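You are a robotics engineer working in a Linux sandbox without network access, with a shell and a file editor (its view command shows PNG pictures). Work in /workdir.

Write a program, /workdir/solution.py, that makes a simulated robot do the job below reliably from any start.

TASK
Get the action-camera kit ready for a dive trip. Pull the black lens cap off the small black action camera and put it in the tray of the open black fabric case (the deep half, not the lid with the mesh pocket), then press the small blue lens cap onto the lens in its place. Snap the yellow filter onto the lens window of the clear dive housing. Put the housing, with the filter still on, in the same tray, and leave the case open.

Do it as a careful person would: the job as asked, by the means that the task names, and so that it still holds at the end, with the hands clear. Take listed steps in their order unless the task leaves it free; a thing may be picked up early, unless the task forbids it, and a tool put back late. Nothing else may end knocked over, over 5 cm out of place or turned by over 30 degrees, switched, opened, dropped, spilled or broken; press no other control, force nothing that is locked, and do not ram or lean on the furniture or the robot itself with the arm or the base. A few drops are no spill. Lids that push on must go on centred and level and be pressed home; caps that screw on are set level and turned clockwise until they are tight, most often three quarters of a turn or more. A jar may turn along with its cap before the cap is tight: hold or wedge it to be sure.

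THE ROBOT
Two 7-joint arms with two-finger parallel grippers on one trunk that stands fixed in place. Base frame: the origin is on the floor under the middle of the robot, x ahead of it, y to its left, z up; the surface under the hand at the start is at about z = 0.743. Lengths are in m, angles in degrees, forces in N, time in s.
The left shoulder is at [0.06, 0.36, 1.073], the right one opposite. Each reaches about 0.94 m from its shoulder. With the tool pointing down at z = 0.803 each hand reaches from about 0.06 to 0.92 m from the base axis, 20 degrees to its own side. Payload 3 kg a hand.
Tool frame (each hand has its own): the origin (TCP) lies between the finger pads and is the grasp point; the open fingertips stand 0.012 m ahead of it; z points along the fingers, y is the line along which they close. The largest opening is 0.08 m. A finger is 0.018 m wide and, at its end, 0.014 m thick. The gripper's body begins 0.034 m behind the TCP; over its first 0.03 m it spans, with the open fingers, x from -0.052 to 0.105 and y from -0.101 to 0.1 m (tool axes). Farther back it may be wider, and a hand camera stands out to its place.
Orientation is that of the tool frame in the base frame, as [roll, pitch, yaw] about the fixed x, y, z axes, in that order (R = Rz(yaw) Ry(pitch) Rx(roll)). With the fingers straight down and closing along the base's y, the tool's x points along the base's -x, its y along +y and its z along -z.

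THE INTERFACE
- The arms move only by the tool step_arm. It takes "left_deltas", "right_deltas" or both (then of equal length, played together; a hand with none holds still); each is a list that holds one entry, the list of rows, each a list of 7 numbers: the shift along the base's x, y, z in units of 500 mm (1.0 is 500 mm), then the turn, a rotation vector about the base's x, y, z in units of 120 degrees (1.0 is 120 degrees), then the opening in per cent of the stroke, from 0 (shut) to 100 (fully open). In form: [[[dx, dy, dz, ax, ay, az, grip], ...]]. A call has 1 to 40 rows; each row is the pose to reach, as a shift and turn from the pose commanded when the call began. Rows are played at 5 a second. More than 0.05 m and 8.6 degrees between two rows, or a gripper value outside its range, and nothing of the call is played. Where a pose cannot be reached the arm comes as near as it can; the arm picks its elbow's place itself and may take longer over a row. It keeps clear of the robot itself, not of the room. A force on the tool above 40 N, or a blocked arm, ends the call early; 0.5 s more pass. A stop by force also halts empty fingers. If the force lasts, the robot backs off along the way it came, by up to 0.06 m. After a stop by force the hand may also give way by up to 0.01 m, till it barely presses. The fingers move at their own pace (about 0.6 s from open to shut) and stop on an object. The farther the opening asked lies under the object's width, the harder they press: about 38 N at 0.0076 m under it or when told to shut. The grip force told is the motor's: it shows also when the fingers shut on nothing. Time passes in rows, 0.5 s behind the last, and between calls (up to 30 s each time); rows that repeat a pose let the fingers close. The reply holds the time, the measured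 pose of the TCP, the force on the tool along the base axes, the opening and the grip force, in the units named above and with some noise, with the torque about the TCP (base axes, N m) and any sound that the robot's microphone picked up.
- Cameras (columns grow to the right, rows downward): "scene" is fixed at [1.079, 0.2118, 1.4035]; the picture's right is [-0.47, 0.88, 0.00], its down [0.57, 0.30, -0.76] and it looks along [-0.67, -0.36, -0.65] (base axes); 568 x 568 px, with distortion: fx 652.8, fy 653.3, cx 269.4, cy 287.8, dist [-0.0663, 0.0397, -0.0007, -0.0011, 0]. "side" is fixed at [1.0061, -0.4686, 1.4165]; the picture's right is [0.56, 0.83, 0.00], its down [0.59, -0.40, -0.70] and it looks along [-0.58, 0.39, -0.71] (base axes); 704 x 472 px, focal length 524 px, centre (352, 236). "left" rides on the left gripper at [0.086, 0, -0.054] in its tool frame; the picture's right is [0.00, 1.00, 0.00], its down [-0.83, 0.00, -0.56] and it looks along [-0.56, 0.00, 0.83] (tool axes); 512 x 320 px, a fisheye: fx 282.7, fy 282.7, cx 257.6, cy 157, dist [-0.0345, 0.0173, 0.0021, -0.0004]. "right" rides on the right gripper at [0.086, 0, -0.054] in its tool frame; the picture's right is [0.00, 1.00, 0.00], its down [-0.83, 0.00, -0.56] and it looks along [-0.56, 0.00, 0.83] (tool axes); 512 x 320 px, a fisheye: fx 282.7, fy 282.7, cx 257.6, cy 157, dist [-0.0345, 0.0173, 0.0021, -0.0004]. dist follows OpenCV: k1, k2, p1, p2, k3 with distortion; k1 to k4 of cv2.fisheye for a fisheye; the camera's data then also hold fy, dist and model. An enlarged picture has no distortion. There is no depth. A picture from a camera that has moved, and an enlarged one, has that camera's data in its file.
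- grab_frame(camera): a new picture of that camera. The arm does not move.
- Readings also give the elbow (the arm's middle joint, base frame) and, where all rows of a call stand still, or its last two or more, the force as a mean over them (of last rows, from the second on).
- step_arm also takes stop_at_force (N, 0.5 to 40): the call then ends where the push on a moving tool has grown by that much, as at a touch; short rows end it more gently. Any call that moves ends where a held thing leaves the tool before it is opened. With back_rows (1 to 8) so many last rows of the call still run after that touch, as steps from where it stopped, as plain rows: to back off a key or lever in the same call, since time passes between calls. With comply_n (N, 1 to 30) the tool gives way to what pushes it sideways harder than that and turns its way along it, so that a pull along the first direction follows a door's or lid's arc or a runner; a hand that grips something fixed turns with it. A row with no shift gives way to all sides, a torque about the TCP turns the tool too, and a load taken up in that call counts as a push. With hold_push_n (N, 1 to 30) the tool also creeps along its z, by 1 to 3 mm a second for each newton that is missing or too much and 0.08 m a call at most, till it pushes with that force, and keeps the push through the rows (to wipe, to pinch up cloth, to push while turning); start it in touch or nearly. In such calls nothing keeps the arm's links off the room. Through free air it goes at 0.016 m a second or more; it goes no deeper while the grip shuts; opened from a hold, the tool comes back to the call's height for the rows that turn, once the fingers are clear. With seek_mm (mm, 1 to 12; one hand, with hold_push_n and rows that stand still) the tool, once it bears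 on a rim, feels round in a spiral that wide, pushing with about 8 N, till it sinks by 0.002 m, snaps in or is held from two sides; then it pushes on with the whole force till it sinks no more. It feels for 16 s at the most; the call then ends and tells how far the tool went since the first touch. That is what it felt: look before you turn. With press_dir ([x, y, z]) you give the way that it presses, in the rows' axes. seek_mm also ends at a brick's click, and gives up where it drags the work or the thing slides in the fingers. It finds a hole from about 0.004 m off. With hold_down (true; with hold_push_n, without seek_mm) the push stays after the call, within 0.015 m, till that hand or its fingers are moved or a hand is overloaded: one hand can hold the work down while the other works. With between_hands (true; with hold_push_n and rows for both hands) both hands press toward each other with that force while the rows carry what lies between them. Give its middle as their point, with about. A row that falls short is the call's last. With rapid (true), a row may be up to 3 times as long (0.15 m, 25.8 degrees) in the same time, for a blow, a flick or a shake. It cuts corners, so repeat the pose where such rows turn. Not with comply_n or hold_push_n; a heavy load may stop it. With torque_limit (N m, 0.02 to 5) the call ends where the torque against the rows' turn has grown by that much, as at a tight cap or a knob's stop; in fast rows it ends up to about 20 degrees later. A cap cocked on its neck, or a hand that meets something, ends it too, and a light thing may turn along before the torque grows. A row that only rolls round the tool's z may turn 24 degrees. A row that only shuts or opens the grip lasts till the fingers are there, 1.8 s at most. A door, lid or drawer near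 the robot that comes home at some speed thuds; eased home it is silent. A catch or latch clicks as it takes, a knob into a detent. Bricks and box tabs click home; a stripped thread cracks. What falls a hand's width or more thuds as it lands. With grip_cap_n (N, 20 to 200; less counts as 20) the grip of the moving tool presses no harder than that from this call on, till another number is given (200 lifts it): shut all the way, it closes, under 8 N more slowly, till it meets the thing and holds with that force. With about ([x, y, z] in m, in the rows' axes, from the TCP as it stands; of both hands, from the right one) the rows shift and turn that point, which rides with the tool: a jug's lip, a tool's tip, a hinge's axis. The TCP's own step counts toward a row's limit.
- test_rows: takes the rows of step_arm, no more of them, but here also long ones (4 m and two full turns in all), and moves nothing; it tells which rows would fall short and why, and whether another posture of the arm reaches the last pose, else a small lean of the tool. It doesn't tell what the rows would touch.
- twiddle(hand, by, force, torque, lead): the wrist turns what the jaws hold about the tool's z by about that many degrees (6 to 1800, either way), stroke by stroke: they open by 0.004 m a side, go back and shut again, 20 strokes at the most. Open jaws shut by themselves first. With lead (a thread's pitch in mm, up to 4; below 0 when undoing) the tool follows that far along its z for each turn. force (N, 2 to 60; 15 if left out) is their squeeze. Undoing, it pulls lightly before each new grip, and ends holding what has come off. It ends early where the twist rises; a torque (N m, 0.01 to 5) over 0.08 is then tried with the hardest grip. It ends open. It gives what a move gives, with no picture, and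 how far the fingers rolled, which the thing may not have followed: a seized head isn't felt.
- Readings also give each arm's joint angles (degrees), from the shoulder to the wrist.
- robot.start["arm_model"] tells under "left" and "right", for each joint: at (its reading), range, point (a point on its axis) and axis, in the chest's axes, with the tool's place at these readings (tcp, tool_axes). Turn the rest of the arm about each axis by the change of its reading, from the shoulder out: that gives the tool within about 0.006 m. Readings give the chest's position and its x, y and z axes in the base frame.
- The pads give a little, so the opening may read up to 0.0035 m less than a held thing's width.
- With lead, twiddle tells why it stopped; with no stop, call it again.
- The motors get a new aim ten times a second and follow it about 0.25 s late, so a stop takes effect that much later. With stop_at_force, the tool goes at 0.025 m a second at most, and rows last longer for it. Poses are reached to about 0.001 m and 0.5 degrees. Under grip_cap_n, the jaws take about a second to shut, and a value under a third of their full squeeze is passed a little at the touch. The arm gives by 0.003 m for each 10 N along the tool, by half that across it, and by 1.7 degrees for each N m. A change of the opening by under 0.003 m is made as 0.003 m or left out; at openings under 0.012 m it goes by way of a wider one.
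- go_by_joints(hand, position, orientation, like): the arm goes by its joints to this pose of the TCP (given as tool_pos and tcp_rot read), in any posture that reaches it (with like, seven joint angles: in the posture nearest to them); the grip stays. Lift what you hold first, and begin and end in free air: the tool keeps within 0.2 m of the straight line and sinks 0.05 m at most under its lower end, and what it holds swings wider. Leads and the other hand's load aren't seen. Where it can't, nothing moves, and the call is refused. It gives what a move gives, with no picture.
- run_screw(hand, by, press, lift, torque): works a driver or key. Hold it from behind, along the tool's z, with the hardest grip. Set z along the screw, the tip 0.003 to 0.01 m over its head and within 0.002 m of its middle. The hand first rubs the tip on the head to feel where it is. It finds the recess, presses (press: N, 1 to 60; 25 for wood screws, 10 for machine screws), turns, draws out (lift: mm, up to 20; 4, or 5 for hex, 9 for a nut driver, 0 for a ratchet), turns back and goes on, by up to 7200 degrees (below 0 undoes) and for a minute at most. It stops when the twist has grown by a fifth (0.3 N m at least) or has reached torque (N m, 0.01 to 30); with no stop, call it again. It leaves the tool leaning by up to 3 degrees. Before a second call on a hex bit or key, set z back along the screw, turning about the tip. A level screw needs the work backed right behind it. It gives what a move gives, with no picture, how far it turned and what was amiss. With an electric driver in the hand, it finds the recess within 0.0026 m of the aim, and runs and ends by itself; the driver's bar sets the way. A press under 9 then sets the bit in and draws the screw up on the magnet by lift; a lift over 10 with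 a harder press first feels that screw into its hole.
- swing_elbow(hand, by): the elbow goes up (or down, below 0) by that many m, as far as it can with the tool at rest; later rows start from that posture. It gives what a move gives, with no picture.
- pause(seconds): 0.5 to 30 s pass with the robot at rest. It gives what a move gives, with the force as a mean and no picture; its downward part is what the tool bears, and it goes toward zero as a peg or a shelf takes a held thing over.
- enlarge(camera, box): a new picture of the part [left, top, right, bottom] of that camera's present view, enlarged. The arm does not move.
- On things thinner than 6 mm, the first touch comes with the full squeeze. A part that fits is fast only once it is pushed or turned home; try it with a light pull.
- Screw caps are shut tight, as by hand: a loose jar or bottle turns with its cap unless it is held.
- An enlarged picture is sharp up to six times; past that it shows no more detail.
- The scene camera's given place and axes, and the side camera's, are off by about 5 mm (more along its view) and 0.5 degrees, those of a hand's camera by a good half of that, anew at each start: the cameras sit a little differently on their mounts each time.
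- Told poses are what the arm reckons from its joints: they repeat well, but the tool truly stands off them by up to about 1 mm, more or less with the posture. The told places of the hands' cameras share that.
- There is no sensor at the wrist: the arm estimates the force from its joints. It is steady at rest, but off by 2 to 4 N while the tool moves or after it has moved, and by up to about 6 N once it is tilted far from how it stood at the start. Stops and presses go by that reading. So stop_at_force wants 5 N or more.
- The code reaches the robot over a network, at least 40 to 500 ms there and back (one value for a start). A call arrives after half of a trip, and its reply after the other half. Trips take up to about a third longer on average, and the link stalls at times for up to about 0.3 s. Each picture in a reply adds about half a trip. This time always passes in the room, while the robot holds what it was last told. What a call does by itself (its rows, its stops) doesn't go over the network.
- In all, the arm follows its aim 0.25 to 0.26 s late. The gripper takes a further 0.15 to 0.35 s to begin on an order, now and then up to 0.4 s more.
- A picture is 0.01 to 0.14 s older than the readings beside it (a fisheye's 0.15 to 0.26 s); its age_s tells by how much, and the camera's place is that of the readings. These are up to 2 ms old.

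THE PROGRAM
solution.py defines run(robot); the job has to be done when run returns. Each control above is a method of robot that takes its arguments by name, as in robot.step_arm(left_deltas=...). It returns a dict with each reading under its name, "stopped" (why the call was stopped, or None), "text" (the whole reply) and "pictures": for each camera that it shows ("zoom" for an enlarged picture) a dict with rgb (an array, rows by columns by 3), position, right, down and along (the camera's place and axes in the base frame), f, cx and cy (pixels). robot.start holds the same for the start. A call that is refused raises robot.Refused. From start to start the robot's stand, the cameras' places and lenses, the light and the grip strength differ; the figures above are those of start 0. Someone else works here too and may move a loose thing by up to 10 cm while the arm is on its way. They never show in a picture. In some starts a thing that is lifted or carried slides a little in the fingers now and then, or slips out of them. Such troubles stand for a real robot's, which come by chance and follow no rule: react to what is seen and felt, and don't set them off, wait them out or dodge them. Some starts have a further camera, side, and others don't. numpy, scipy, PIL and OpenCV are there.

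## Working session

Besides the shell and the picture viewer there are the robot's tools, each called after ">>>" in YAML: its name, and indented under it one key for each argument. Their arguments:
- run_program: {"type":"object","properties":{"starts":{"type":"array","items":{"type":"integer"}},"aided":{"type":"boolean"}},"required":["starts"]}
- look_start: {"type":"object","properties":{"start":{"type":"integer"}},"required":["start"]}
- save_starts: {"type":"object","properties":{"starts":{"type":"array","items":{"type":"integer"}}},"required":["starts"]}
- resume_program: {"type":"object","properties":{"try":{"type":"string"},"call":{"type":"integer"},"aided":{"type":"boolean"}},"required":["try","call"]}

Start 0 reads:
t: 0.0
left_tool_pos: [0.4919, 0.1493, 1.0268]
left_tcp_rot: [-180.0, 0.0, -180.0]
left_force: [0.0, 0.0, 0.0]
left_wrist_torque: [0.0, 0.0, 0.0]
left_grip_width: 0.0799
left_finger_force: 0.1
left_joint angles: [21.1, -8.4, 4.8, 135.2, 0.9, 53.2, 25.3]
left_elbow: [0.09, 0.341, 1.398]
right_tool_pos: [0.4149, -0.3101, 1.0078]
right_tcp_rot: [180.0, -0.1, -179.9]
right_force: [0.0, 0.0, 0.0]
right_wrist_torque: [0.0, 0.0, 0.0]
right_grip_width: 0.0799
right_finger_force: 0.1
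right_joint angles: [3.9, -29.0, 4.2, 157.4, 2.6, 51.7, 5.9]
right_elbow: [-0.0222, -0.3602, 1.389]
chest position: [0.0001, -0.0001, 1.0729]
chest axes: [[1.0, -0.0005, 0.0], [0.0005, 1.0, 0.0], [0.0, 0.0, 1.0]]
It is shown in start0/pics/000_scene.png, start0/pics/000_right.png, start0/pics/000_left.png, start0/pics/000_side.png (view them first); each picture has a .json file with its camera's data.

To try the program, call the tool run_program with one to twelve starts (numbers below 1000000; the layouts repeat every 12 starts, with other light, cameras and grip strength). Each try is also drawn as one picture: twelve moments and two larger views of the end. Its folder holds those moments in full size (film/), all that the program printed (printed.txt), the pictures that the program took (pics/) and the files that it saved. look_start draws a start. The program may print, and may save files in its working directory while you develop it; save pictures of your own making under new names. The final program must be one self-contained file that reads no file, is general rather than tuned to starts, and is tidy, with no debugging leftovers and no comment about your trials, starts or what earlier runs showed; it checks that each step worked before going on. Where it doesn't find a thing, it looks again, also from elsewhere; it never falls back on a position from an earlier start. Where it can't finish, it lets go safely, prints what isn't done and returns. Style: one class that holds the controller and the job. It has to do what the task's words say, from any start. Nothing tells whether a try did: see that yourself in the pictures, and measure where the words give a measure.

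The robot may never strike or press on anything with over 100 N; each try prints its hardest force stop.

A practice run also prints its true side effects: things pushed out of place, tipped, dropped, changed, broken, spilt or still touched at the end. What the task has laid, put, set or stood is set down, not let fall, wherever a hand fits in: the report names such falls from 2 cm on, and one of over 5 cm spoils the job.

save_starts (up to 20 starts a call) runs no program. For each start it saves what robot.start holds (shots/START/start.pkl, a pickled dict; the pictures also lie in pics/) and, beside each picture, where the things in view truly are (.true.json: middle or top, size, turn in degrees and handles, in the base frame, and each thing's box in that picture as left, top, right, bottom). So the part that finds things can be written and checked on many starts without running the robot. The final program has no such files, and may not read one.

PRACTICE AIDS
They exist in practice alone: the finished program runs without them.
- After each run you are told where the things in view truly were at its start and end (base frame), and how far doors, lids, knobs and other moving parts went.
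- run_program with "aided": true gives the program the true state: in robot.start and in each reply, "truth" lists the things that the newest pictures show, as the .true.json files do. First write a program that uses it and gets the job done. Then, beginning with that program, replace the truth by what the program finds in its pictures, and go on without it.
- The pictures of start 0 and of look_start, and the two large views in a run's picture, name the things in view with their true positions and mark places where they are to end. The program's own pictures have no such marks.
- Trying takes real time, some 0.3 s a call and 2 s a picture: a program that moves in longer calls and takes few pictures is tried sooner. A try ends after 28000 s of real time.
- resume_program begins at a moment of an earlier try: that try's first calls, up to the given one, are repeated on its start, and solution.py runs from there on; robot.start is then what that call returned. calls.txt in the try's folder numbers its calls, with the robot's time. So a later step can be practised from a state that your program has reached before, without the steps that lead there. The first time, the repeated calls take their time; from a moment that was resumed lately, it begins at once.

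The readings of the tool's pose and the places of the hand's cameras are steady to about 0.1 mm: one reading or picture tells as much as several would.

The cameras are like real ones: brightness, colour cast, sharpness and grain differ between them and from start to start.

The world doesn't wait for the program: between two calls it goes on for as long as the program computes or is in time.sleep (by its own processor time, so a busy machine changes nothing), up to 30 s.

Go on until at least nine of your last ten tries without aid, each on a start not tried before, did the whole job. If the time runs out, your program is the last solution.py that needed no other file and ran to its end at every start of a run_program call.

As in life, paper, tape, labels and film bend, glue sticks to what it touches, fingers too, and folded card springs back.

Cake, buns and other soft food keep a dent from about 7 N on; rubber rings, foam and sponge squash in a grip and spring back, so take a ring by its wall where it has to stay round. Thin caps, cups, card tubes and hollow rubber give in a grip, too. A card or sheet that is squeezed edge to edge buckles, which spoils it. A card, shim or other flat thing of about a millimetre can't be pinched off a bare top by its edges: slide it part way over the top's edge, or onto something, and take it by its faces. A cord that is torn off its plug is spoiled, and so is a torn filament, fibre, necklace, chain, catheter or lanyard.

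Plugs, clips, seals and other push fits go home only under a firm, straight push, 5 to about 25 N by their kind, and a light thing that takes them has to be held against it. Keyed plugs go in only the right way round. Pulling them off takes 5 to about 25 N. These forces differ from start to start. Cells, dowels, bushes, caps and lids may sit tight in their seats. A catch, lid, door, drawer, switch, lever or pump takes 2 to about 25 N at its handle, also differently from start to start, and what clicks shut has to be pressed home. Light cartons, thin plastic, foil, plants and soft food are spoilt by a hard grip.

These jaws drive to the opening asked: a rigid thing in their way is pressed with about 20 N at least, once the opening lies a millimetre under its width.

```bash
cd /workdir; ls -laR . | head -50; cat start0/pics/*.json; nproc; free -g; python3 -c "import cv2, numpy, scipy; print(cv2.__version__, numpy.__version__, scipy.__version__)"; pip list 2>/dev/null
```

```text
.:
total 16
drwxr-xr-x  4 agent agent 4096 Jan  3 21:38 .
drwxr-xr-x 22 root  root  4096 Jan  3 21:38 ..
drwxr-xr-x  2 agent agent 4096 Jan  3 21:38 pics
drwxr-xr-x  3 agent agent 4096 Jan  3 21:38 start0

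./pics:
total 8
drwxr-xr-x 2 agent agent 4096 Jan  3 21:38 .
drwxr-xr-x 4 agent agent 4096 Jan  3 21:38 ..

./start0:
total 12
drwxr-xr-x 3 agent agent 4096 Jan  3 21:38 .
drwxr-xr-x 4 agent agent 4096 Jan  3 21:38 ..
drwxr-xr-x 2 agent agent 4096 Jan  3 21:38 pics

./start0/pics:
total 1396
drwxr-xr-x 2 agent agent   4096 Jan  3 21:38 .
drwxr-xr-x 3 agent agent   4096 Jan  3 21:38 ..
-rw-r--r-- 1 agent agent    272 Jan  1  1970 000_left.json
-rw-r--r-- 1 agent agent 200828 Jan  1  1970 000_left.png
-rw-r--r-- 1 agent agent    273 Jan  1  1970 000_right.json
-rw-r--r-- 1 agent agent 224183 Jan  1  1970 000_right.png
-rw-r--r-- 1 agent agent    276 Jan  1  1970 000_scene.json
-rw-r--r-- 1 agent agent 425122 Jan  1  1970 000_scene.png
-rw-r--r-- 1 agent agent    197 Jan  1  1970 000_side.json
-rw-r--r-- 1 agent agent 545426 Jan  1  1970 000_side.png
{"position": [0.4074, 0.1495, 1.0826], "right": [0.0002, 1.0, -0.0011], "down": [0.8264, 0.0004, 0.5632], "along": [0.5632, -0.001, -0.8264], "f": 282.7, "cx": 257.6, "cy": 157.0, "fy": 282.7, "dist": [-0.0345, 0.0173, 0.0021, -0.0004], "model": "fisheye", "age_s": 0.214}{"position": [0.3287, -0.3094, 1.0622], "right": [-0.0022, 1.0, -0.0004], "down": [0.8274, 0.0021, 0.5616], "along": [0.5616, 0.001, -0.8274], "f": 282.7, "cx": 257.6, "cy": 157.0, "fy": 282.7, "dist": [-0.0345, 0.0173, 0.0021, -0.0004], "model": "fisheye", "age_s": 0.237}{"position": [1.079, 0.2118, 1.4035], "right": [-0.4667, 0.8844, 0.0], "down": [0.5719, 0.3018, -0.7628], "along": [-0.6746, -0.356, -0.6466], "f": 652.8, "cx": 269.4, "cy": 287.8, "fy": 653.3, "dist": [-0.0663, 0.0397, -0.0007, -0.0011, 0], "model": "radial", "age_s": 0.118}{"position": [1.0061, -0.4686, 1.4165], "right": [0.558, 0.8298, 0.0], "down": [0.5899, -0.3967, -0.7033], "along": [-0.5837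, 0.3925, -0.7109], "f": 523.5, "cx": 352.0, "cy": 236.0, "age_s": 0.106}2
               total        used        free      shared  buff/cache   available
Mem:               3           0           3           0           0           3
Swap:              0           0           0
4.12.0 2.3.5 1.16.1
```

View /workdir/start0/pics/000_scene.png

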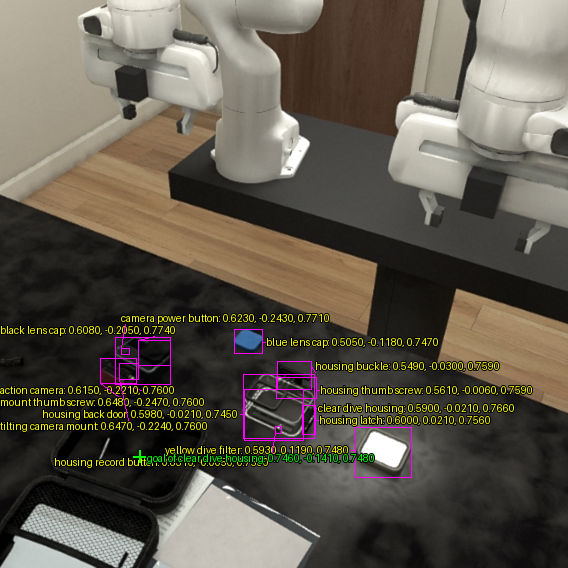

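View /workdir/start0/pics/000_side.png

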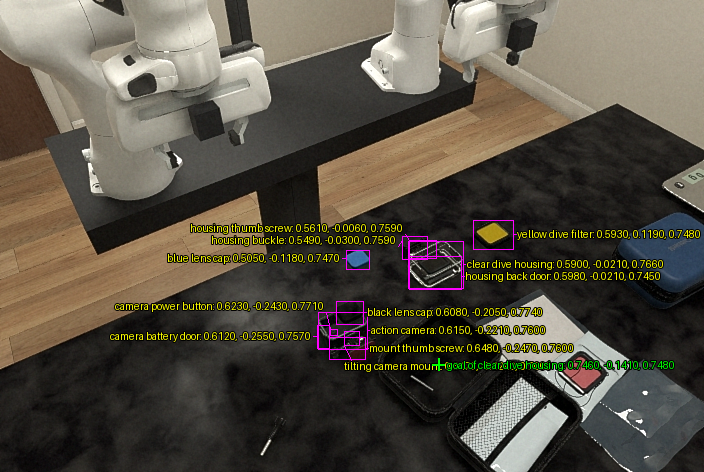

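View /workdir/start0/pics/000_left.png

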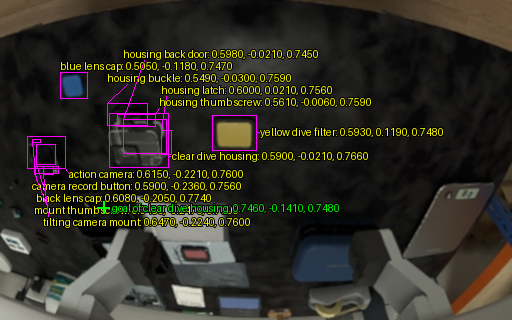

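View /workdir/start0/pics/000_right.png

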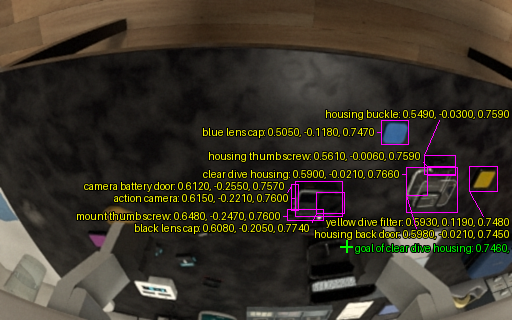

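>>> save_starts:
  starts: [0,1,2,3,4,5,6,7,8,9,10,11,12,13,14,15,16,17,18,19]

```text
shots/0: start.pkl, pics/000_scene.true.json, pics/000_right.true.json, pics/000_left.true.json, pics/000_side.true.json
shots/1: start.pkl, pics/000_scene.true.json, pics/000_right.true.json, pics/000_left.true.json, pics/000_side.true.json
shots/2: start.pkl, pics/000_scene.true.json, pics/000_right.true.json, pics/000_left.true.json, pics/000_side.true.json
shots/3: start.pkl, pics/000_scene.true.json, pics/000_right.true.json, pics/000_left.true.json, pics/000_side.true.json
shots/4: start.pkl, pics/000_scene.true.json, pics/000_right.true.json, pics/000_left.true.json, pics/000_side.true.json
shots/5: start.pkl, pics/000_scene.true.json, pics/000_right.true.json, pics/000_left.true.json, pics/000_side.true.json
shots/6: start.pkl, pics/000_scene.true.json, pics/000_right.true.json, pics/000_left.true.json, pics/000_side.true.json
shots/7: start.pkl, pics/000_scene.true.json, pics/000_right.true.json, pics/000_left.true.json, pics/000_side.true.json
shots/8: start.pkl, pics/000_scene.true.json, pics/000_right.true.json, pics/000_left.true.json, pics/000_side.true.json
shots/9: start.pkl, pics/000_scene.true.json, pics/000_right.true.json, pics/000_left.true.json, pics/000_side.true.json
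shots/10: start.pkl, pics/000_scene.true.json, pics/000_right.true.json, pics/000_left.true.json, pics/000_side.true.json
shots/11: start.pkl, pics/000_scene.true.json, pics/000_right.true.json, pics/000_left.true.json, pics/000_side.true.json
shots/12: start.pkl, pics/000_scene.true.json, pics/000_right.true.json, pics/000_left.true.json, pics/000_side.true.json
shots/13: start.pkl, pics/000_scene.true.json, pics/000_right.true.json, pics/000_left.true.json, pics/000_side.true.json
shots/14: start.pkl, pics/000_scene.true.json, pics/000_right.true.json, pics/000_left.true.json, pics/000_side.true.json
shots/15: start.pkl, pics/000_scene.true.json, pics/000_right.true.json, pics/000_left.true.json, pics/000_side.true.json
shots/16: start.pkl, pics/000_scene.true.json, pics/000_right.true.json, pics/000_left.true.json, pics/000_side.true.json
shots/17: start.pkl, pics/000_scene.true.json, pics/000_right.true.json, pics/000_left.true.json, pics/000_side.true.json
shots/18: start.pkl, pics/000_scene.true.json, pics/000_right.true.json, pics/000_left.true.json, pics/000_side.true.json
shots/19: start.pkl, pics/000_scene.true.json, pics/000_right.true.json, pics/000_left.true.json, pics/000_side.true.json
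```

```bash
cd /workdir; ls -R shots/0; python3 -c "
import json,pickle
for c in ['scene','side','left','right']:
    d=json.load(open(f'shots/0/pics/000_{c}.true.json'))
    print(c)
    if isinstance(d,list):
        for x in d: print('  ',x)
    else:
        for k,v in d.items():
            print(k)
            if isinstance(v,list):
                for x in v: print('  ',x)
            else: print(v)
    if c=='scene': pass
s=pickle.load(open('shots/0/start.pkl','rb'))
for k,v in s.items():
    if k=='pictures':
        for c,p in v.items(): print(c,{a:(b if a!='rgb' else b.shape) for a,b in p.items()})
    else: print(k,repr(v))
"
```

```text
shots/0:
pics
start.pkl

shots/0/pics:
000_left.json
000_left.png
000_left.true.json
000_right.json
000_right.png
000_right.true.json
000_scene.json
000_scene.png
000_scene.true.json
000_side.json
000_side.png
000_side.true.json
scene
time_s
0.0
things
   {'name': 'action camera', 'centre': [0.615, -0.221, 0.76], 'size': [0.066, 0.048, 0.031], 'yaw': -95.0, 'tilt': 4, 'foot_top_z': [0.743, 0.777], 'box': [115, 337, 170, 384]}
   {'name': 'clear dive housing', 'centre': [0.59, -0.021, 0.766], 'size': [0.078, 0.074, 0.035], 'yaw': -92.0, 'tilt': 0, 'foot_top_z': [0.748, 0.783], 'box': [243, 374, 314, 438]}
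   {'name': 'black storage case tray', 'top': [0.746, -0.141, 0.748], 'size': [0.136, 0.096], 'yaw': -82.0}
   {'name': 'yellow dive filter', 'centre': [0.593, 0.119, 0.748], 'size': [0.059, 0.051, 0.01], 'yaw': -92.0, 'tilt': 0, 'foot_top_z': [0.743, 0.753], 'box': [355, 427, 411, 477]}
   {'name': 'camera record button', 'centre': [0.59, -0.236, 0.756], 'handles': [[0.589, -0.236, 0.756]], 'moves': 'slides', 'axis': [0.99, -0.08, 0.07], 'now': -0.0, 'shut_open': [0.0, 0.001]}
   {'name': 'housing thumb screw', 'centre': [0.561, -0.006, 0.759], 'handles': [[0.561, 0.006, 0.759]], 'moves': 'turns', 'axis': [0.03, 1.0, 0.0], 'pivot': [0.56, -0.029, 0.759], 'now': 0.0, 'shut_open': [0.0, 180.0], 'box': [276, 377, 316, 398]}
   {'name': 'housing latch', 'centre': [0.6, 0.021, 0.756], 'handles': [[0.6, 0.023, 0.746]], 'moves': 'turns', 'axis': [1.0, -0.03, 0.0], 'pivot': [0.6, 0.02, 0.768], 'now': -0.0, 'shut_open': [0.0, 80.0], 'box': [302, 405, 315, 434]}
   {'name': 'black lens cap', 'centre': [0.608, -0.205, 0.774], 'size': [0.036, 0.033, 0.007], 'yaw': -95.0, 'tilt': 4, 'foot_top_z': [0.77, 0.779], 'box': [138, 340, 170, 365]}
   {'name': 'camera power button', 'centre': [0.623, -0.243, 0.771], 'handles': [[0.623, -0.243, 0.772]], 'moves': 'slides', 'axis': [0.07, -0.01, -1.0], 'now': -0.0, 'shut_open': [0.0, 0.001], 'box': [121, 348, 129, 354]}
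   {'name': 'camera battery door', 'centre': [0.612, -0.255, 0.757], 'handles': [[0.611, -0.256, 0.765]], 'moves': 'turns', 'axis': [0.99, -0.08, 0.07], 'pivot': [0.613, -0.255, 0.748], 'now': 0.2, 'shut_open': [0.0, 90.0]}
   {'name': 'housing buckle', 'centre': [0.549, -0.03, 0.759], 'handles': [[0.547, -0.029, 0.769]], 'moves': 'turns', 'axis': [-0.03, -1.0, 0.0], 'pivot': [0.56, -0.029, 0.759], 'now': 0.0, 'shut_open': [0.0, -50.0], 'box': [277, 361, 311, 389]}
   {'name': 'blue lens cap', 'centre': [0.505, -0.118, 0.747], 'size': [0.036, 0.033, 0.007], 'yaw': -92.0, 'tilt': 0, 'foot_top_z': [0.743, 0.75], 'box': [234, 329, 262, 353]}
   {'name': 'housing record button', 'centre': [0.631, -0.005, 0.759], 'handles': [[0.633, -0.006, 0.759]], 'moves': 'slides', 'axis': [-1.0, 0.03, 0.0], 'now': -0.0, 'shut_open': [0.0, 0.003], 'box': [275, 426, 281, 433]}
   {'name': 'mount thumb screw', 'centre': [0.648, -0.247, 0.76], 'handles': [[0.647, -0.259, 0.76]], 'moves': 'turns', 'axis': [-0.08, -1.0, 0.0], 'pivot': [0.65, -0.224, 0.76], 'now': 0.0, 'shut_open': [0.0, 180.0], 'box': [100, 358, 136, 383]}
   {'name': 'housing back door', 'centre': [0.598, -0.021, 0.745], 'handles': [[0.62, 0.015, 0.746]], 'moves': 'turns', 'axis': [-1.0, 0.03, 0.0], 'pivot': [0.597, -0.061, 0.748], 'now': -0.0, 'shut_open': [0.0, 150.0], 'box': [244, 389, 303, 440]}
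   {'name': 'tilting camera mount', 'centre': [0.647, -0.224, 0.76], 'size': [0.022, 0.02, 0.016], 'yaw': -95.0, 'tilt': 4, 'foot_top_z': [0.751, 0.768], 'box': [119, 363, 138, 379]}
side
time_s
0.0
things
   {'name': 'action camera', 'centre': [0.615, -0.221, 0.76], 'size': [0.066, 0.048, 0.031], 'yaw': -95.0, 'tilt': 4, 'foot_top_z': [0.743, 0.777], 'box': [318, 312, 367, 349]}
   {'name': 'clear dive housing', 'centre': [0.59, -0.021, 0.766], 'size': [0.078, 0.074, 0.035], 'yaw': -92.0, 'tilt': 0, 'foot_top_z': [0.748, 0.783], 'box': [408, 241, 463, 288]}
   {'name': 'black storage case tray', 'top': [0.746, -0.141, 0.748], 'size': [0.136, 0.096], 'yaw': -82.0}
   {'name': 'yellow dive filter', 'centre': [0.593, 0.119, 0.748], 'size': [0.059, 0.051, 0.01], 'yaw': -92.0, 'tilt': 0, 'foot_top_z': [0.743, 0.753], 'box': [473, 220, 513, 249]}
   {'name': 'camera record button', 'centre': [0.59, -0.236, 0.756], 'handles': [[0.589, -0.236, 0.756]], 'moves': 'slides', 'axis': [0.99, -0.08, 0.07], 'now': -0.0, 'shut_open': [0.0, 0.001]}
   {'name': 'housing thumb screw', 'centre': [0.561, -0.006, 0.759], 'handles': [[0.561, 0.006, 0.759]], 'moves': 'turns', 'axis': [0.03, 1.0, 0.0], 'pivot': [0.56, -0.029, 0.759], 'now': 0.0, 'shut_open': [0.0, 180.0], 'box': [409, 240, 436, 258]}
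   {'name': 'housing latch', 'centre': [0.6, 0.021, 0.756], 'handles': [[0.6, 0.023, 0.746]], 'moves': 'turns', 'axis': [1.0, -0.03, 0.0], 'pivot': [0.6, 0.02, 0.768], 'now': -0.0, 'shut_open': [0.0, 80.0]}
   {'name': 'black lens cap', 'centre': [0.608, -0.205, 0.774], 'size': [0.036, 0.033, 0.007], 'yaw': -95.0, 'tilt': 4, 'foot_top_z': [0.77, 0.779], 'box': [336, 301, 363, 324]}
   {'name': 'camera power button', 'centre': [0.623, -0.243, 0.771], 'handles': [[0.623, -0.243, 0.772]], 'moves': 'slides', 'axis': [0.07, -0.01, -1.0], 'now': -0.0, 'shut_open': [0.0, 0.001], 'box': [330, 329, 337, 335]}
   {'name': 'camera battery door', 'centre': [0.612, -0.255, 0.757], 'handles': [[0.611, -0.256, 0.765]], 'moves': 'turns', 'axis': [0.99, -0.08, 0.07], 'pivot': [0.613, -0.255, 0.748], 'now': 0.2, 'shut_open': [0.0, 90.0], 'box': [317, 325, 329, 348]}
   {'name': 'housing buckle', 'centre': [0.549, -0.03, 0.759], 'handles': [[0.547, -0.029, 0.769]], 'moves': 'turns', 'axis': [-0.03, -1.0, 0.0], 'pivot': [0.56, -0.029, 0.759], 'now': 0.0, 'shut_open': [0.0, -50.0], 'box': [402, 236, 427, 259]}
   {'name': 'blue lens cap', 'centre': [0.505, -0.118, 0.747], 'size': [0.036, 0.033, 0.007], 'yaw': -92.0, 'tilt': 0, 'foot_top_z': [0.743, 0.75], 'box': [346, 250, 369, 269]}
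   {'name': 'housing record button', 'centre': [0.631, -0.005, 0.759], 'handles': [[0.633, -0.006, 0.759]], 'moves': 'slides', 'axis': [-1.0, 0.03, 0.0], 'now': -0.0, 'shut_open': [0.0, 0.003]}
   {'name': 'mount thumb screw', 'centre': [0.648, -0.247, 0.76], 'handles': [[0.647, -0.259, 0.76]], 'moves': 'turns', 'axis': [-0.08, -1.0, 0.0], 'pivot': [0.65, -0.224, 0.76], 'now': 0.0, 'shut_open': [0.0, 180.0], 'box': [329, 337, 365, 359]}
   {'name': 'housing back door', 'centre': [0.598, -0.021, 0.745], 'handles': [[0.62, 0.015, 0.746]], 'moves': 'turns', 'axis': [-1.0, 0.03, 0.0], 'pivot': [0.597, -0.061, 0.748], 'now': -0.0, 'shut_open': [0.0, 150.0], 'box': [409, 256, 461, 289]}
   {'name': 'tilting camera mount', 'centre': [0.647, -0.224, 0.76], 'size': [0.022, 0.02, 0.016], 'yaw': -95.0, 'tilt': 4, 'foot_top_z': [0.751, 0.768], 'box': [344, 331, 359, 345]}
left
time_s
0.0
things
   {'name': 'action camera', 'centre': [0.615, -0.221, 0.76], 'size': [0.066, 0.048, 0.031], 'yaw': -95.0, 'tilt': 4, 'foot_top_z': [0.743, 0.777], 'box': [27, 136, 65, 168]}
   {'name': 'clear dive housing', 'centre': [0.59, -0.021, 0.766], 'size': [0.078, 0.074, 0.035], 'yaw': -92.0, 'tilt': 0, 'foot_top_z': [0.748, 0.783], 'box': [109, 113, 168, 167]}
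   {'name': 'black storage case tray', 'top': [0.746, -0.141, 0.748], 'size': [0.136, 0.096], 'yaw': -82.0}
   {'name': 'yellow dive filter', 'centre': [0.593, 0.119, 0.748], 'size': [0.059, 0.051, 0.01], 'yaw': -92.0, 'tilt': 0, 'foot_top_z': [0.743, 0.753], 'box': [212, 115, 256, 150]}
   {'name': 'camera record button', 'centre': [0.59, -0.236, 0.756], 'handles': [[0.589, -0.236, 0.756]], 'moves': 'slides', 'axis': [0.99, -0.08, 0.07], 'now': -0.0, 'shut_open': [0.0, 0.001], 'box': [32, 139, 40, 142]}
   {'name': 'housing thumb screw', 'centre': [0.561, -0.006, 0.759], 'handles': [[0.561, 0.006, 0.759]], 'moves': 'turns', 'axis': [0.03, 1.0, 0.0], 'pivot': [0.56, -0.029, 0.759], 'now': 0.0, 'shut_open': [0.0, 180.0], 'box': [117, 114, 155, 126]}
   {'name': 'housing latch', 'centre': [0.6, 0.021, 0.756], 'handles': [[0.6, 0.023, 0.746]], 'moves': 'turns', 'axis': [1.0, -0.03, 0.0], 'pivot': [0.6, 0.02, 0.768], 'now': -0.0, 'shut_open': [0.0, 80.0], 'box': [161, 130, 171, 154]}
   {'name': 'black lens cap', 'centre': [0.608, -0.205, 0.774], 'size': [0.036, 0.033, 0.007], 'yaw': -95.0, 'tilt': 4, 'foot_top_z': [0.77, 0.779], 'box': [36, 144, 55, 164]}
   {'name': 'camera power button', 'centre': [0.623, -0.243, 0.771], 'handles': [[0.623, -0.243, 0.772]], 'moves': 'slides', 'axis': [0.07, -0.01, -1.0], 'now': -0.0, 'shut_open': [0.0, 0.001]}
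   {'name': 'camera battery door', 'centre': [0.612, -0.255, 0.757], 'handles': [[0.611, -0.256, 0.765]], 'moves': 'turns', 'axis': [0.99, -0.08, 0.07], 'pivot': [0.613, -0.255, 0.748], 'now': 0.2, 'shut_open': [0.0, 90.0]}
   {'name': 'housing buckle', 'centre': [0.549, -0.03, 0.759], 'handles': [[0.547, -0.029, 0.769]], 'moves': 'turns', 'axis': [-0.03, -1.0, 0.0], 'pivot': [0.56, -0.029, 0.759], 'now': 0.0, 'shut_open': [0.0, -50.0], 'box': [107, 103, 147, 125]}
   {'name': 'blue lens cap', 'centre': [0.505, -0.118, 0.747], 'size': [0.036, 0.033, 0.007], 'yaw': -92.0, 'tilt': 0, 'foot_top_z': [0.743, 0.75], 'box': [60, 72, 87, 98]}
   {'name': 'housing record button', 'centre': [0.631, -0.005, 0.759], 'handles': [[0.633, -0.006, 0.759]], 'moves': 'slides', 'axis': [-1.0, 0.03, 0.0], 'now': -0.0, 'shut_open': [0.0, 0.003]}
   {'name': 'mount thumb screw', 'centre': [0.648, -0.247, 0.76], 'handles': [[0.647, -0.259, 0.76]], 'moves': 'turns', 'axis': [-0.08, -1.0, 0.0], 'pivot': [0.65, -0.224, 0.76], 'now': 0.0, 'shut_open': [0.0, 180.0], 'box': [34, 166, 58, 173]}
   {'name': 'housing back door', 'centre': [0.598, -0.021, 0.745], 'handles': [[0.62, 0.015, 0.746]], 'moves': 'turns', 'axis': [-1.0, 0.03, 0.0], 'pivot': [0.597, -0.061, 0.748], 'now': -0.0, 'shut_open': [0.0, 150.0], 'box': [123, 119, 166, 153]}
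   {'name': 'tilting camera mount', 'centre': [0.647, -0.224, 0.76], 'size': [0.022, 0.02, 0.016], 'yaw': -95.0, 'tilt': 4, 'foot_top_z': [0.751, 0.768], 'box': [43, 166, 53, 174]}
right
time_s
0.0
things
   {'name': 'action camera', 'centre': [0.615, -0.221, 0.76], 'size': [0.066, 0.048, 0.031], 'yaw': -95.0, 'tilt': 4, 'foot_top_z': [0.743, 0.777], 'box': [295, 181, 342, 216]}
   {'name': 'clear dive housing', 'centre': [0.59, -0.021, 0.766], 'size': [0.078, 0.074, 0.035], 'yaw': -92.0, 'tilt': 0, 'foot_top_z': [0.748, 0.783], 'box': [406, 167, 457, 212]}
   {'name': 'black storage case tray', 'top': [0.746, -0.141, 0.748], 'size': [0.136, 0.096], 'yaw': -82.0}
   {'name': 'yellow dive filter', 'centre': [0.593, 0.119, 0.748], 'size': [0.059, 0.051, 0.01], 'yaw': -92.0, 'tilt': 0, 'foot_top_z': [0.743, 0.753], 'box': [469, 166, 497, 191]}
   {'name': 'camera record button', 'centre': [0.59, -0.236, 0.756], 'handles': [[0.589, -0.236, 0.756]], 'moves': 'slides', 'axis': [0.99, -0.08, 0.07], 'now': -0.0, 'shut_open': [0.0, 0.001]}
   {'name': 'housing thumb screw', 'centre': [0.561, -0.006, 0.759], 'handles': [[0.561, 0.006, 0.759]], 'moves': 'turns', 'axis': [0.03, 1.0, 0.0], 'pivot': [0.56, -0.029, 0.759], 'now': 0.0, 'shut_open': [0.0, 180.0], 'box': [427, 166, 455, 175]}
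   {'name': 'housing latch', 'centre': [0.6, 0.021, 0.756], 'handles': [[0.6, 0.023, 0.746]], 'moves': 'turns', 'axis': [1.0, -0.03, 0.0], 'pivot': [0.6, 0.02, 0.768], 'now': -0.0, 'shut_open': [0.0, 80.0]}
   {'name': 'black lens cap', 'centre': [0.608, -0.205, 0.774], 'size': [0.036, 0.033, 0.007], 'yaw': -95.0, 'tilt': 4, 'foot_top_z': [0.77, 0.779], 'box': [316, 192, 344, 213]}
   {'name': 'camera power button', 'centre': [0.623, -0.243, 0.771], 'handles': [[0.623, -0.243, 0.772]], 'moves': 'slides', 'axis': [0.07, -0.01, -1.0], 'now': -0.0, 'shut_open': [0.0, 0.001]}
   {'name': 'camera battery door', 'centre': [0.612, -0.255, 0.757], 'handles': [[0.611, -0.256, 0.765]], 'moves': 'turns', 'axis': [0.99, -0.08, 0.07], 'pivot': [0.613, -0.255, 0.748], 'now': 0.2, 'shut_open': [0.0, 90.0], 'box': [291, 184, 298, 210]}
   {'name': 'housing buckle', 'centre': [0.549, -0.03, 0.759], 'handles': [[0.547, -0.029, 0.769]], 'moves': 'turns', 'axis': [-0.03, -1.0, 0.0], 'pivot': [0.56, -0.029, 0.759], 'now': 0.0, 'shut_open': [0.0, -50.0], 'box': [424, 155, 455, 174]}
   {'name': 'blue lens cap', 'centre': [0.505, -0.118, 0.747], 'size': [0.036, 0.033, 0.007], 'yaw': -92.0, 'tilt': 0, 'foot_top_z': [0.743, 0.75], 'box': [381, 120, 408, 144]}
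   {'name': 'housing record button', 'centre': [0.631, -0.005, 0.759], 'handles': [[0.633, -0.006, 0.759]], 'moves': 'slides', 'axis': [-1.0, 0.03, 0.0], 'now': -0.0, 'shut_open': [0.0, 0.003]}
   {'name': 'mount thumb screw', 'centre': [0.648, -0.247, 0.76], 'handles': [[0.647, -0.259, 0.76]], 'moves': 'turns', 'axis': [-0.08, -1.0, 0.0], 'pivot': [0.65, -0.224, 0.76], 'now': 0.0, 'shut_open': [0.0, 180.0], 'box': [287, 209, 323, 220]}
   {'name': 'housing back door', 'centre': [0.598, -0.021, 0.745], 'handles': [[0.62, 0.015, 0.746]], 'moves': 'turns', 'axis': [-1.0, 0.03, 0.0], 'pivot': [0.597, -0.061, 0.748], 'now': -0.0, 'shut_open': [0.0, 150.0], 'box': [406, 167, 427, 195]}
   {'name': 'tilting camera mount', 'centre': [0.647, -0.224, 0.76], 'size': [0.022, 0.02, 0.016], 'yaw': -95.0, 'tilt': 4, 'foot_top_z': [0.751, 0.768]}
stopped None
text 't: 0.0\nleft_tool_pos: [0.4919, 0.1493, 1.0268]\nleft_tcp_rot: [-180.0, 0.0, -180.0]\nleft_force: [0.0, 0.0, 0.0]\nleft_wrist_torque: [0.0, 0.0, 0.0]\nleft_grip_width: 0.0799\nleft_finger_force: 0.1\nleft_joint angles: [21.1, -8.4, 4.8, 135.2, 0.9, 53.2, 25.3]\nleft_elbow: [0.09, 0.341, 1.398]\nright_tool_pos: [0.4149, -0.3101, 1.0078]\nright_tcp_rot: [180.0, -0.1, -179.9]\nright_force: [0.0, 0.0, 0.0]\nright_wrist_torque: [0.0, 0.0, 0.0]\nright_grip_width: 0.0799\nright_finger_force: 0.1\nright_joint angles: [3.9, -29.0, 4.2, 157.4, 2.6, 51.7, 5.9]\nright_elbow: [-0.0222, -0.3602, 1.389]\nchest position: [0.0001, -0.0001, 1.0729]\nchest axes: [[1.0, -0.0005, 0.0], [0.0005, 1.0, 0.0], [0.0, 0.0, 1.0]]'
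t 0.0
left_tool_pos [0.4919, 0.1493, 1.0268]
left_tcp_rot [-180.0, 0.0, -180.0]
left_force [0.0, 0.0, 0.0]
left_wrist_torque [0.0, 0.0, 0.0]
left_grip_width 0.0799
left_finger_force 0.1
left_joint angles [21.1, -8.4, 4.8, 135.2, 0.9, 53.2, 25.3]
left_elbow [0.09, 0.341, 1.398]
right_tool_pos [0.4149, -0.3101, 1.0078]
right_tcp_rot [180.0, -0.1, -179.9]
right_force [0.0, 0.0, 0.0]
right_wrist_torque [0.0, 0.0, 0.0]
right_grip_width 0.0799
right_finger_force 0.1
right_joint angles [3.9, -29.0, 4.2, 157.4, 2.6, 51.7, 5.9]
right_elbow [-0.0222, -0.3602, 1.389]
chest position [0.0001, -0.0001, 1.0729]
chest axes [[1.0, -0.0005, 0.0], [0.0005, 1.0, 0.0], [0.0, 0.0, 1.0]]
scene {'position': array([1.079 , 0.2118, 1.4035]), 'right': array([-0.4667,  0.8844,  0.    ]), 'down': array([ 0.5719,  0.3018, -0.7628]), 'along': array([-0.6746, -0.356 , -0.6466]), 'f': 652.8, 'cx': 269.4, 'cy': 287.8, 'fy': 653.3, 'dist': array([-0.0663,  0.0397, -0.0007, -0.0011,  0.    ]), 'model': 'radial', 'age_s': 0.118, 'rgb': (568, 568, 3)}
right {'position': array([ 0.3287, -0.3094,  1.0622]), 'right': array([-2.2e-03,  1.0e+00, -4.0e-04]), 'down': array([0.8274, 0.0021, 0.5616]), 'along': array([ 0.5616,  0.001 , -0.8274]), 'f': 282.7, 'cx': 257.6, 'cy': 157.0, 'fy': 282.7, 'dist': array([-0.0345,  0.0173,  0.0021, -0.0004]), 'model': 'fisheye', 'age_s': 0.237, 'rgb': (320, 512, 3)}
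left {'position': array([0.4074, 0.1495, 1.0826]), 'right': array([ 2.0e-04,  1.0e+00, -1.1e-03]), 'down': array([8.264e-01, 4.000e-04, 5.632e-01]), 'along': array([ 0.5632, -0.001 , -0.8264]), 'f': 282.7, 'cx': 257.6, 'cy': 157.0, 'fy': 282.7, 'dist': array([-0.0345,  0.0173,  0.0021, -0.0004]), 'model': 'fisheye', 'age_s': 0.214, 'rgb': (320, 512, 3)}
side {'position': array([ 1.0061, -0.4686,  1.4165]), 'right': array([0.558 , 0.8298, 0.    ]), 'down': array([ 0.5899, -0.3967, -0.7033]), 'along': array([-0.5837,  0.3925, -0.7109]), 'f': 523.5, 'cx': 352.0, 'cy': 236.0, 'age_s': 0.106, 'rgb': (472, 704, 3)}
arm_model {'left': {'at': [21.1, -8.41, 4.82, 135.17, 0.95, 53.23, 25.28], 'range': [[-164.0, 164.0], [-99.0, 99.0], [-164.0, 164.0], [6.0, 174.0], [-164.0, 164.0], [-33.0, 179.0], [-209.0, 119.0]], 'point': [[0.06, 0.36, 0.0], [0.06, 0.36, 0.0], [0.0169, 0.3766, 0.3126], [0.0903, 0.3409, 0.3246], [0.4123, 0.187, 0.1607], [0.4123, 0.187, 0.1607], [0.4918, 0.1493, 0.0537]], 'axis': [[0.0, 0.0, -1.0], [0.3599, 0.933, 0.0], [0.1364, -0.0526, -0.9893], [0.4363, 0.8997, 0.0123], [-0.7238, 0.3428, 0.5989], [0.4274, 0.9041, -0.001], [0.0006, 0.0008, 1.0]], 'slides': [False, False, False, False, False, False, False], 'tcp': [0.4917, 0.1492, -0.0463], 'tool_axes': [[-1.0, 0.0004, 0.0006], [0.0004, 1.0, -0.0008], [-0.0006, -0.0008, -1.0]]}, 'right': {'at': [3.94, -29.02, 4.21, 157.45, 2.63, 51.68, 5.86], 'range': [[-164.0, 164.0], [-99.0, 99.0], [-164.0, 164.0], [6.0, 174.0], [-164.0, 164.0], [-33.0, 179.0], [-209.0, 119.0]], 'point': [[0.06, -0.36, 0.0], [0.06, -0.36, 0.0], [-0.0929, -0.3705, 0.2763], [-0.0216, -0.3595, 0.3162], [0.328, -0.319, 0.1419], [0.328, -0.319, 0.1419], [0.4153, -0.3098, 0.0347]], 'axis': [[0.0, 0.0, 1.0], [-0.0687, 0.9976, 0.0], [-0.484, -0.0333, 0.8745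], [-0.1326, 0.9905, -0.0357], [0.7787, 0.0819, -0.622], [-0.1043, 0.9945, 0.0003], [-0.0026, 0.0, -1.0]], 'slides': [False, False, False, False, False, False, False], 'tcp': [0.415, -0.3098, -0.0653], 'tool_axes': [[-1.0, -0.0022, 0.0026], [-0.0022, 1.0, 0.0], [-0.0026, 0.0, -1.0]]}}
```

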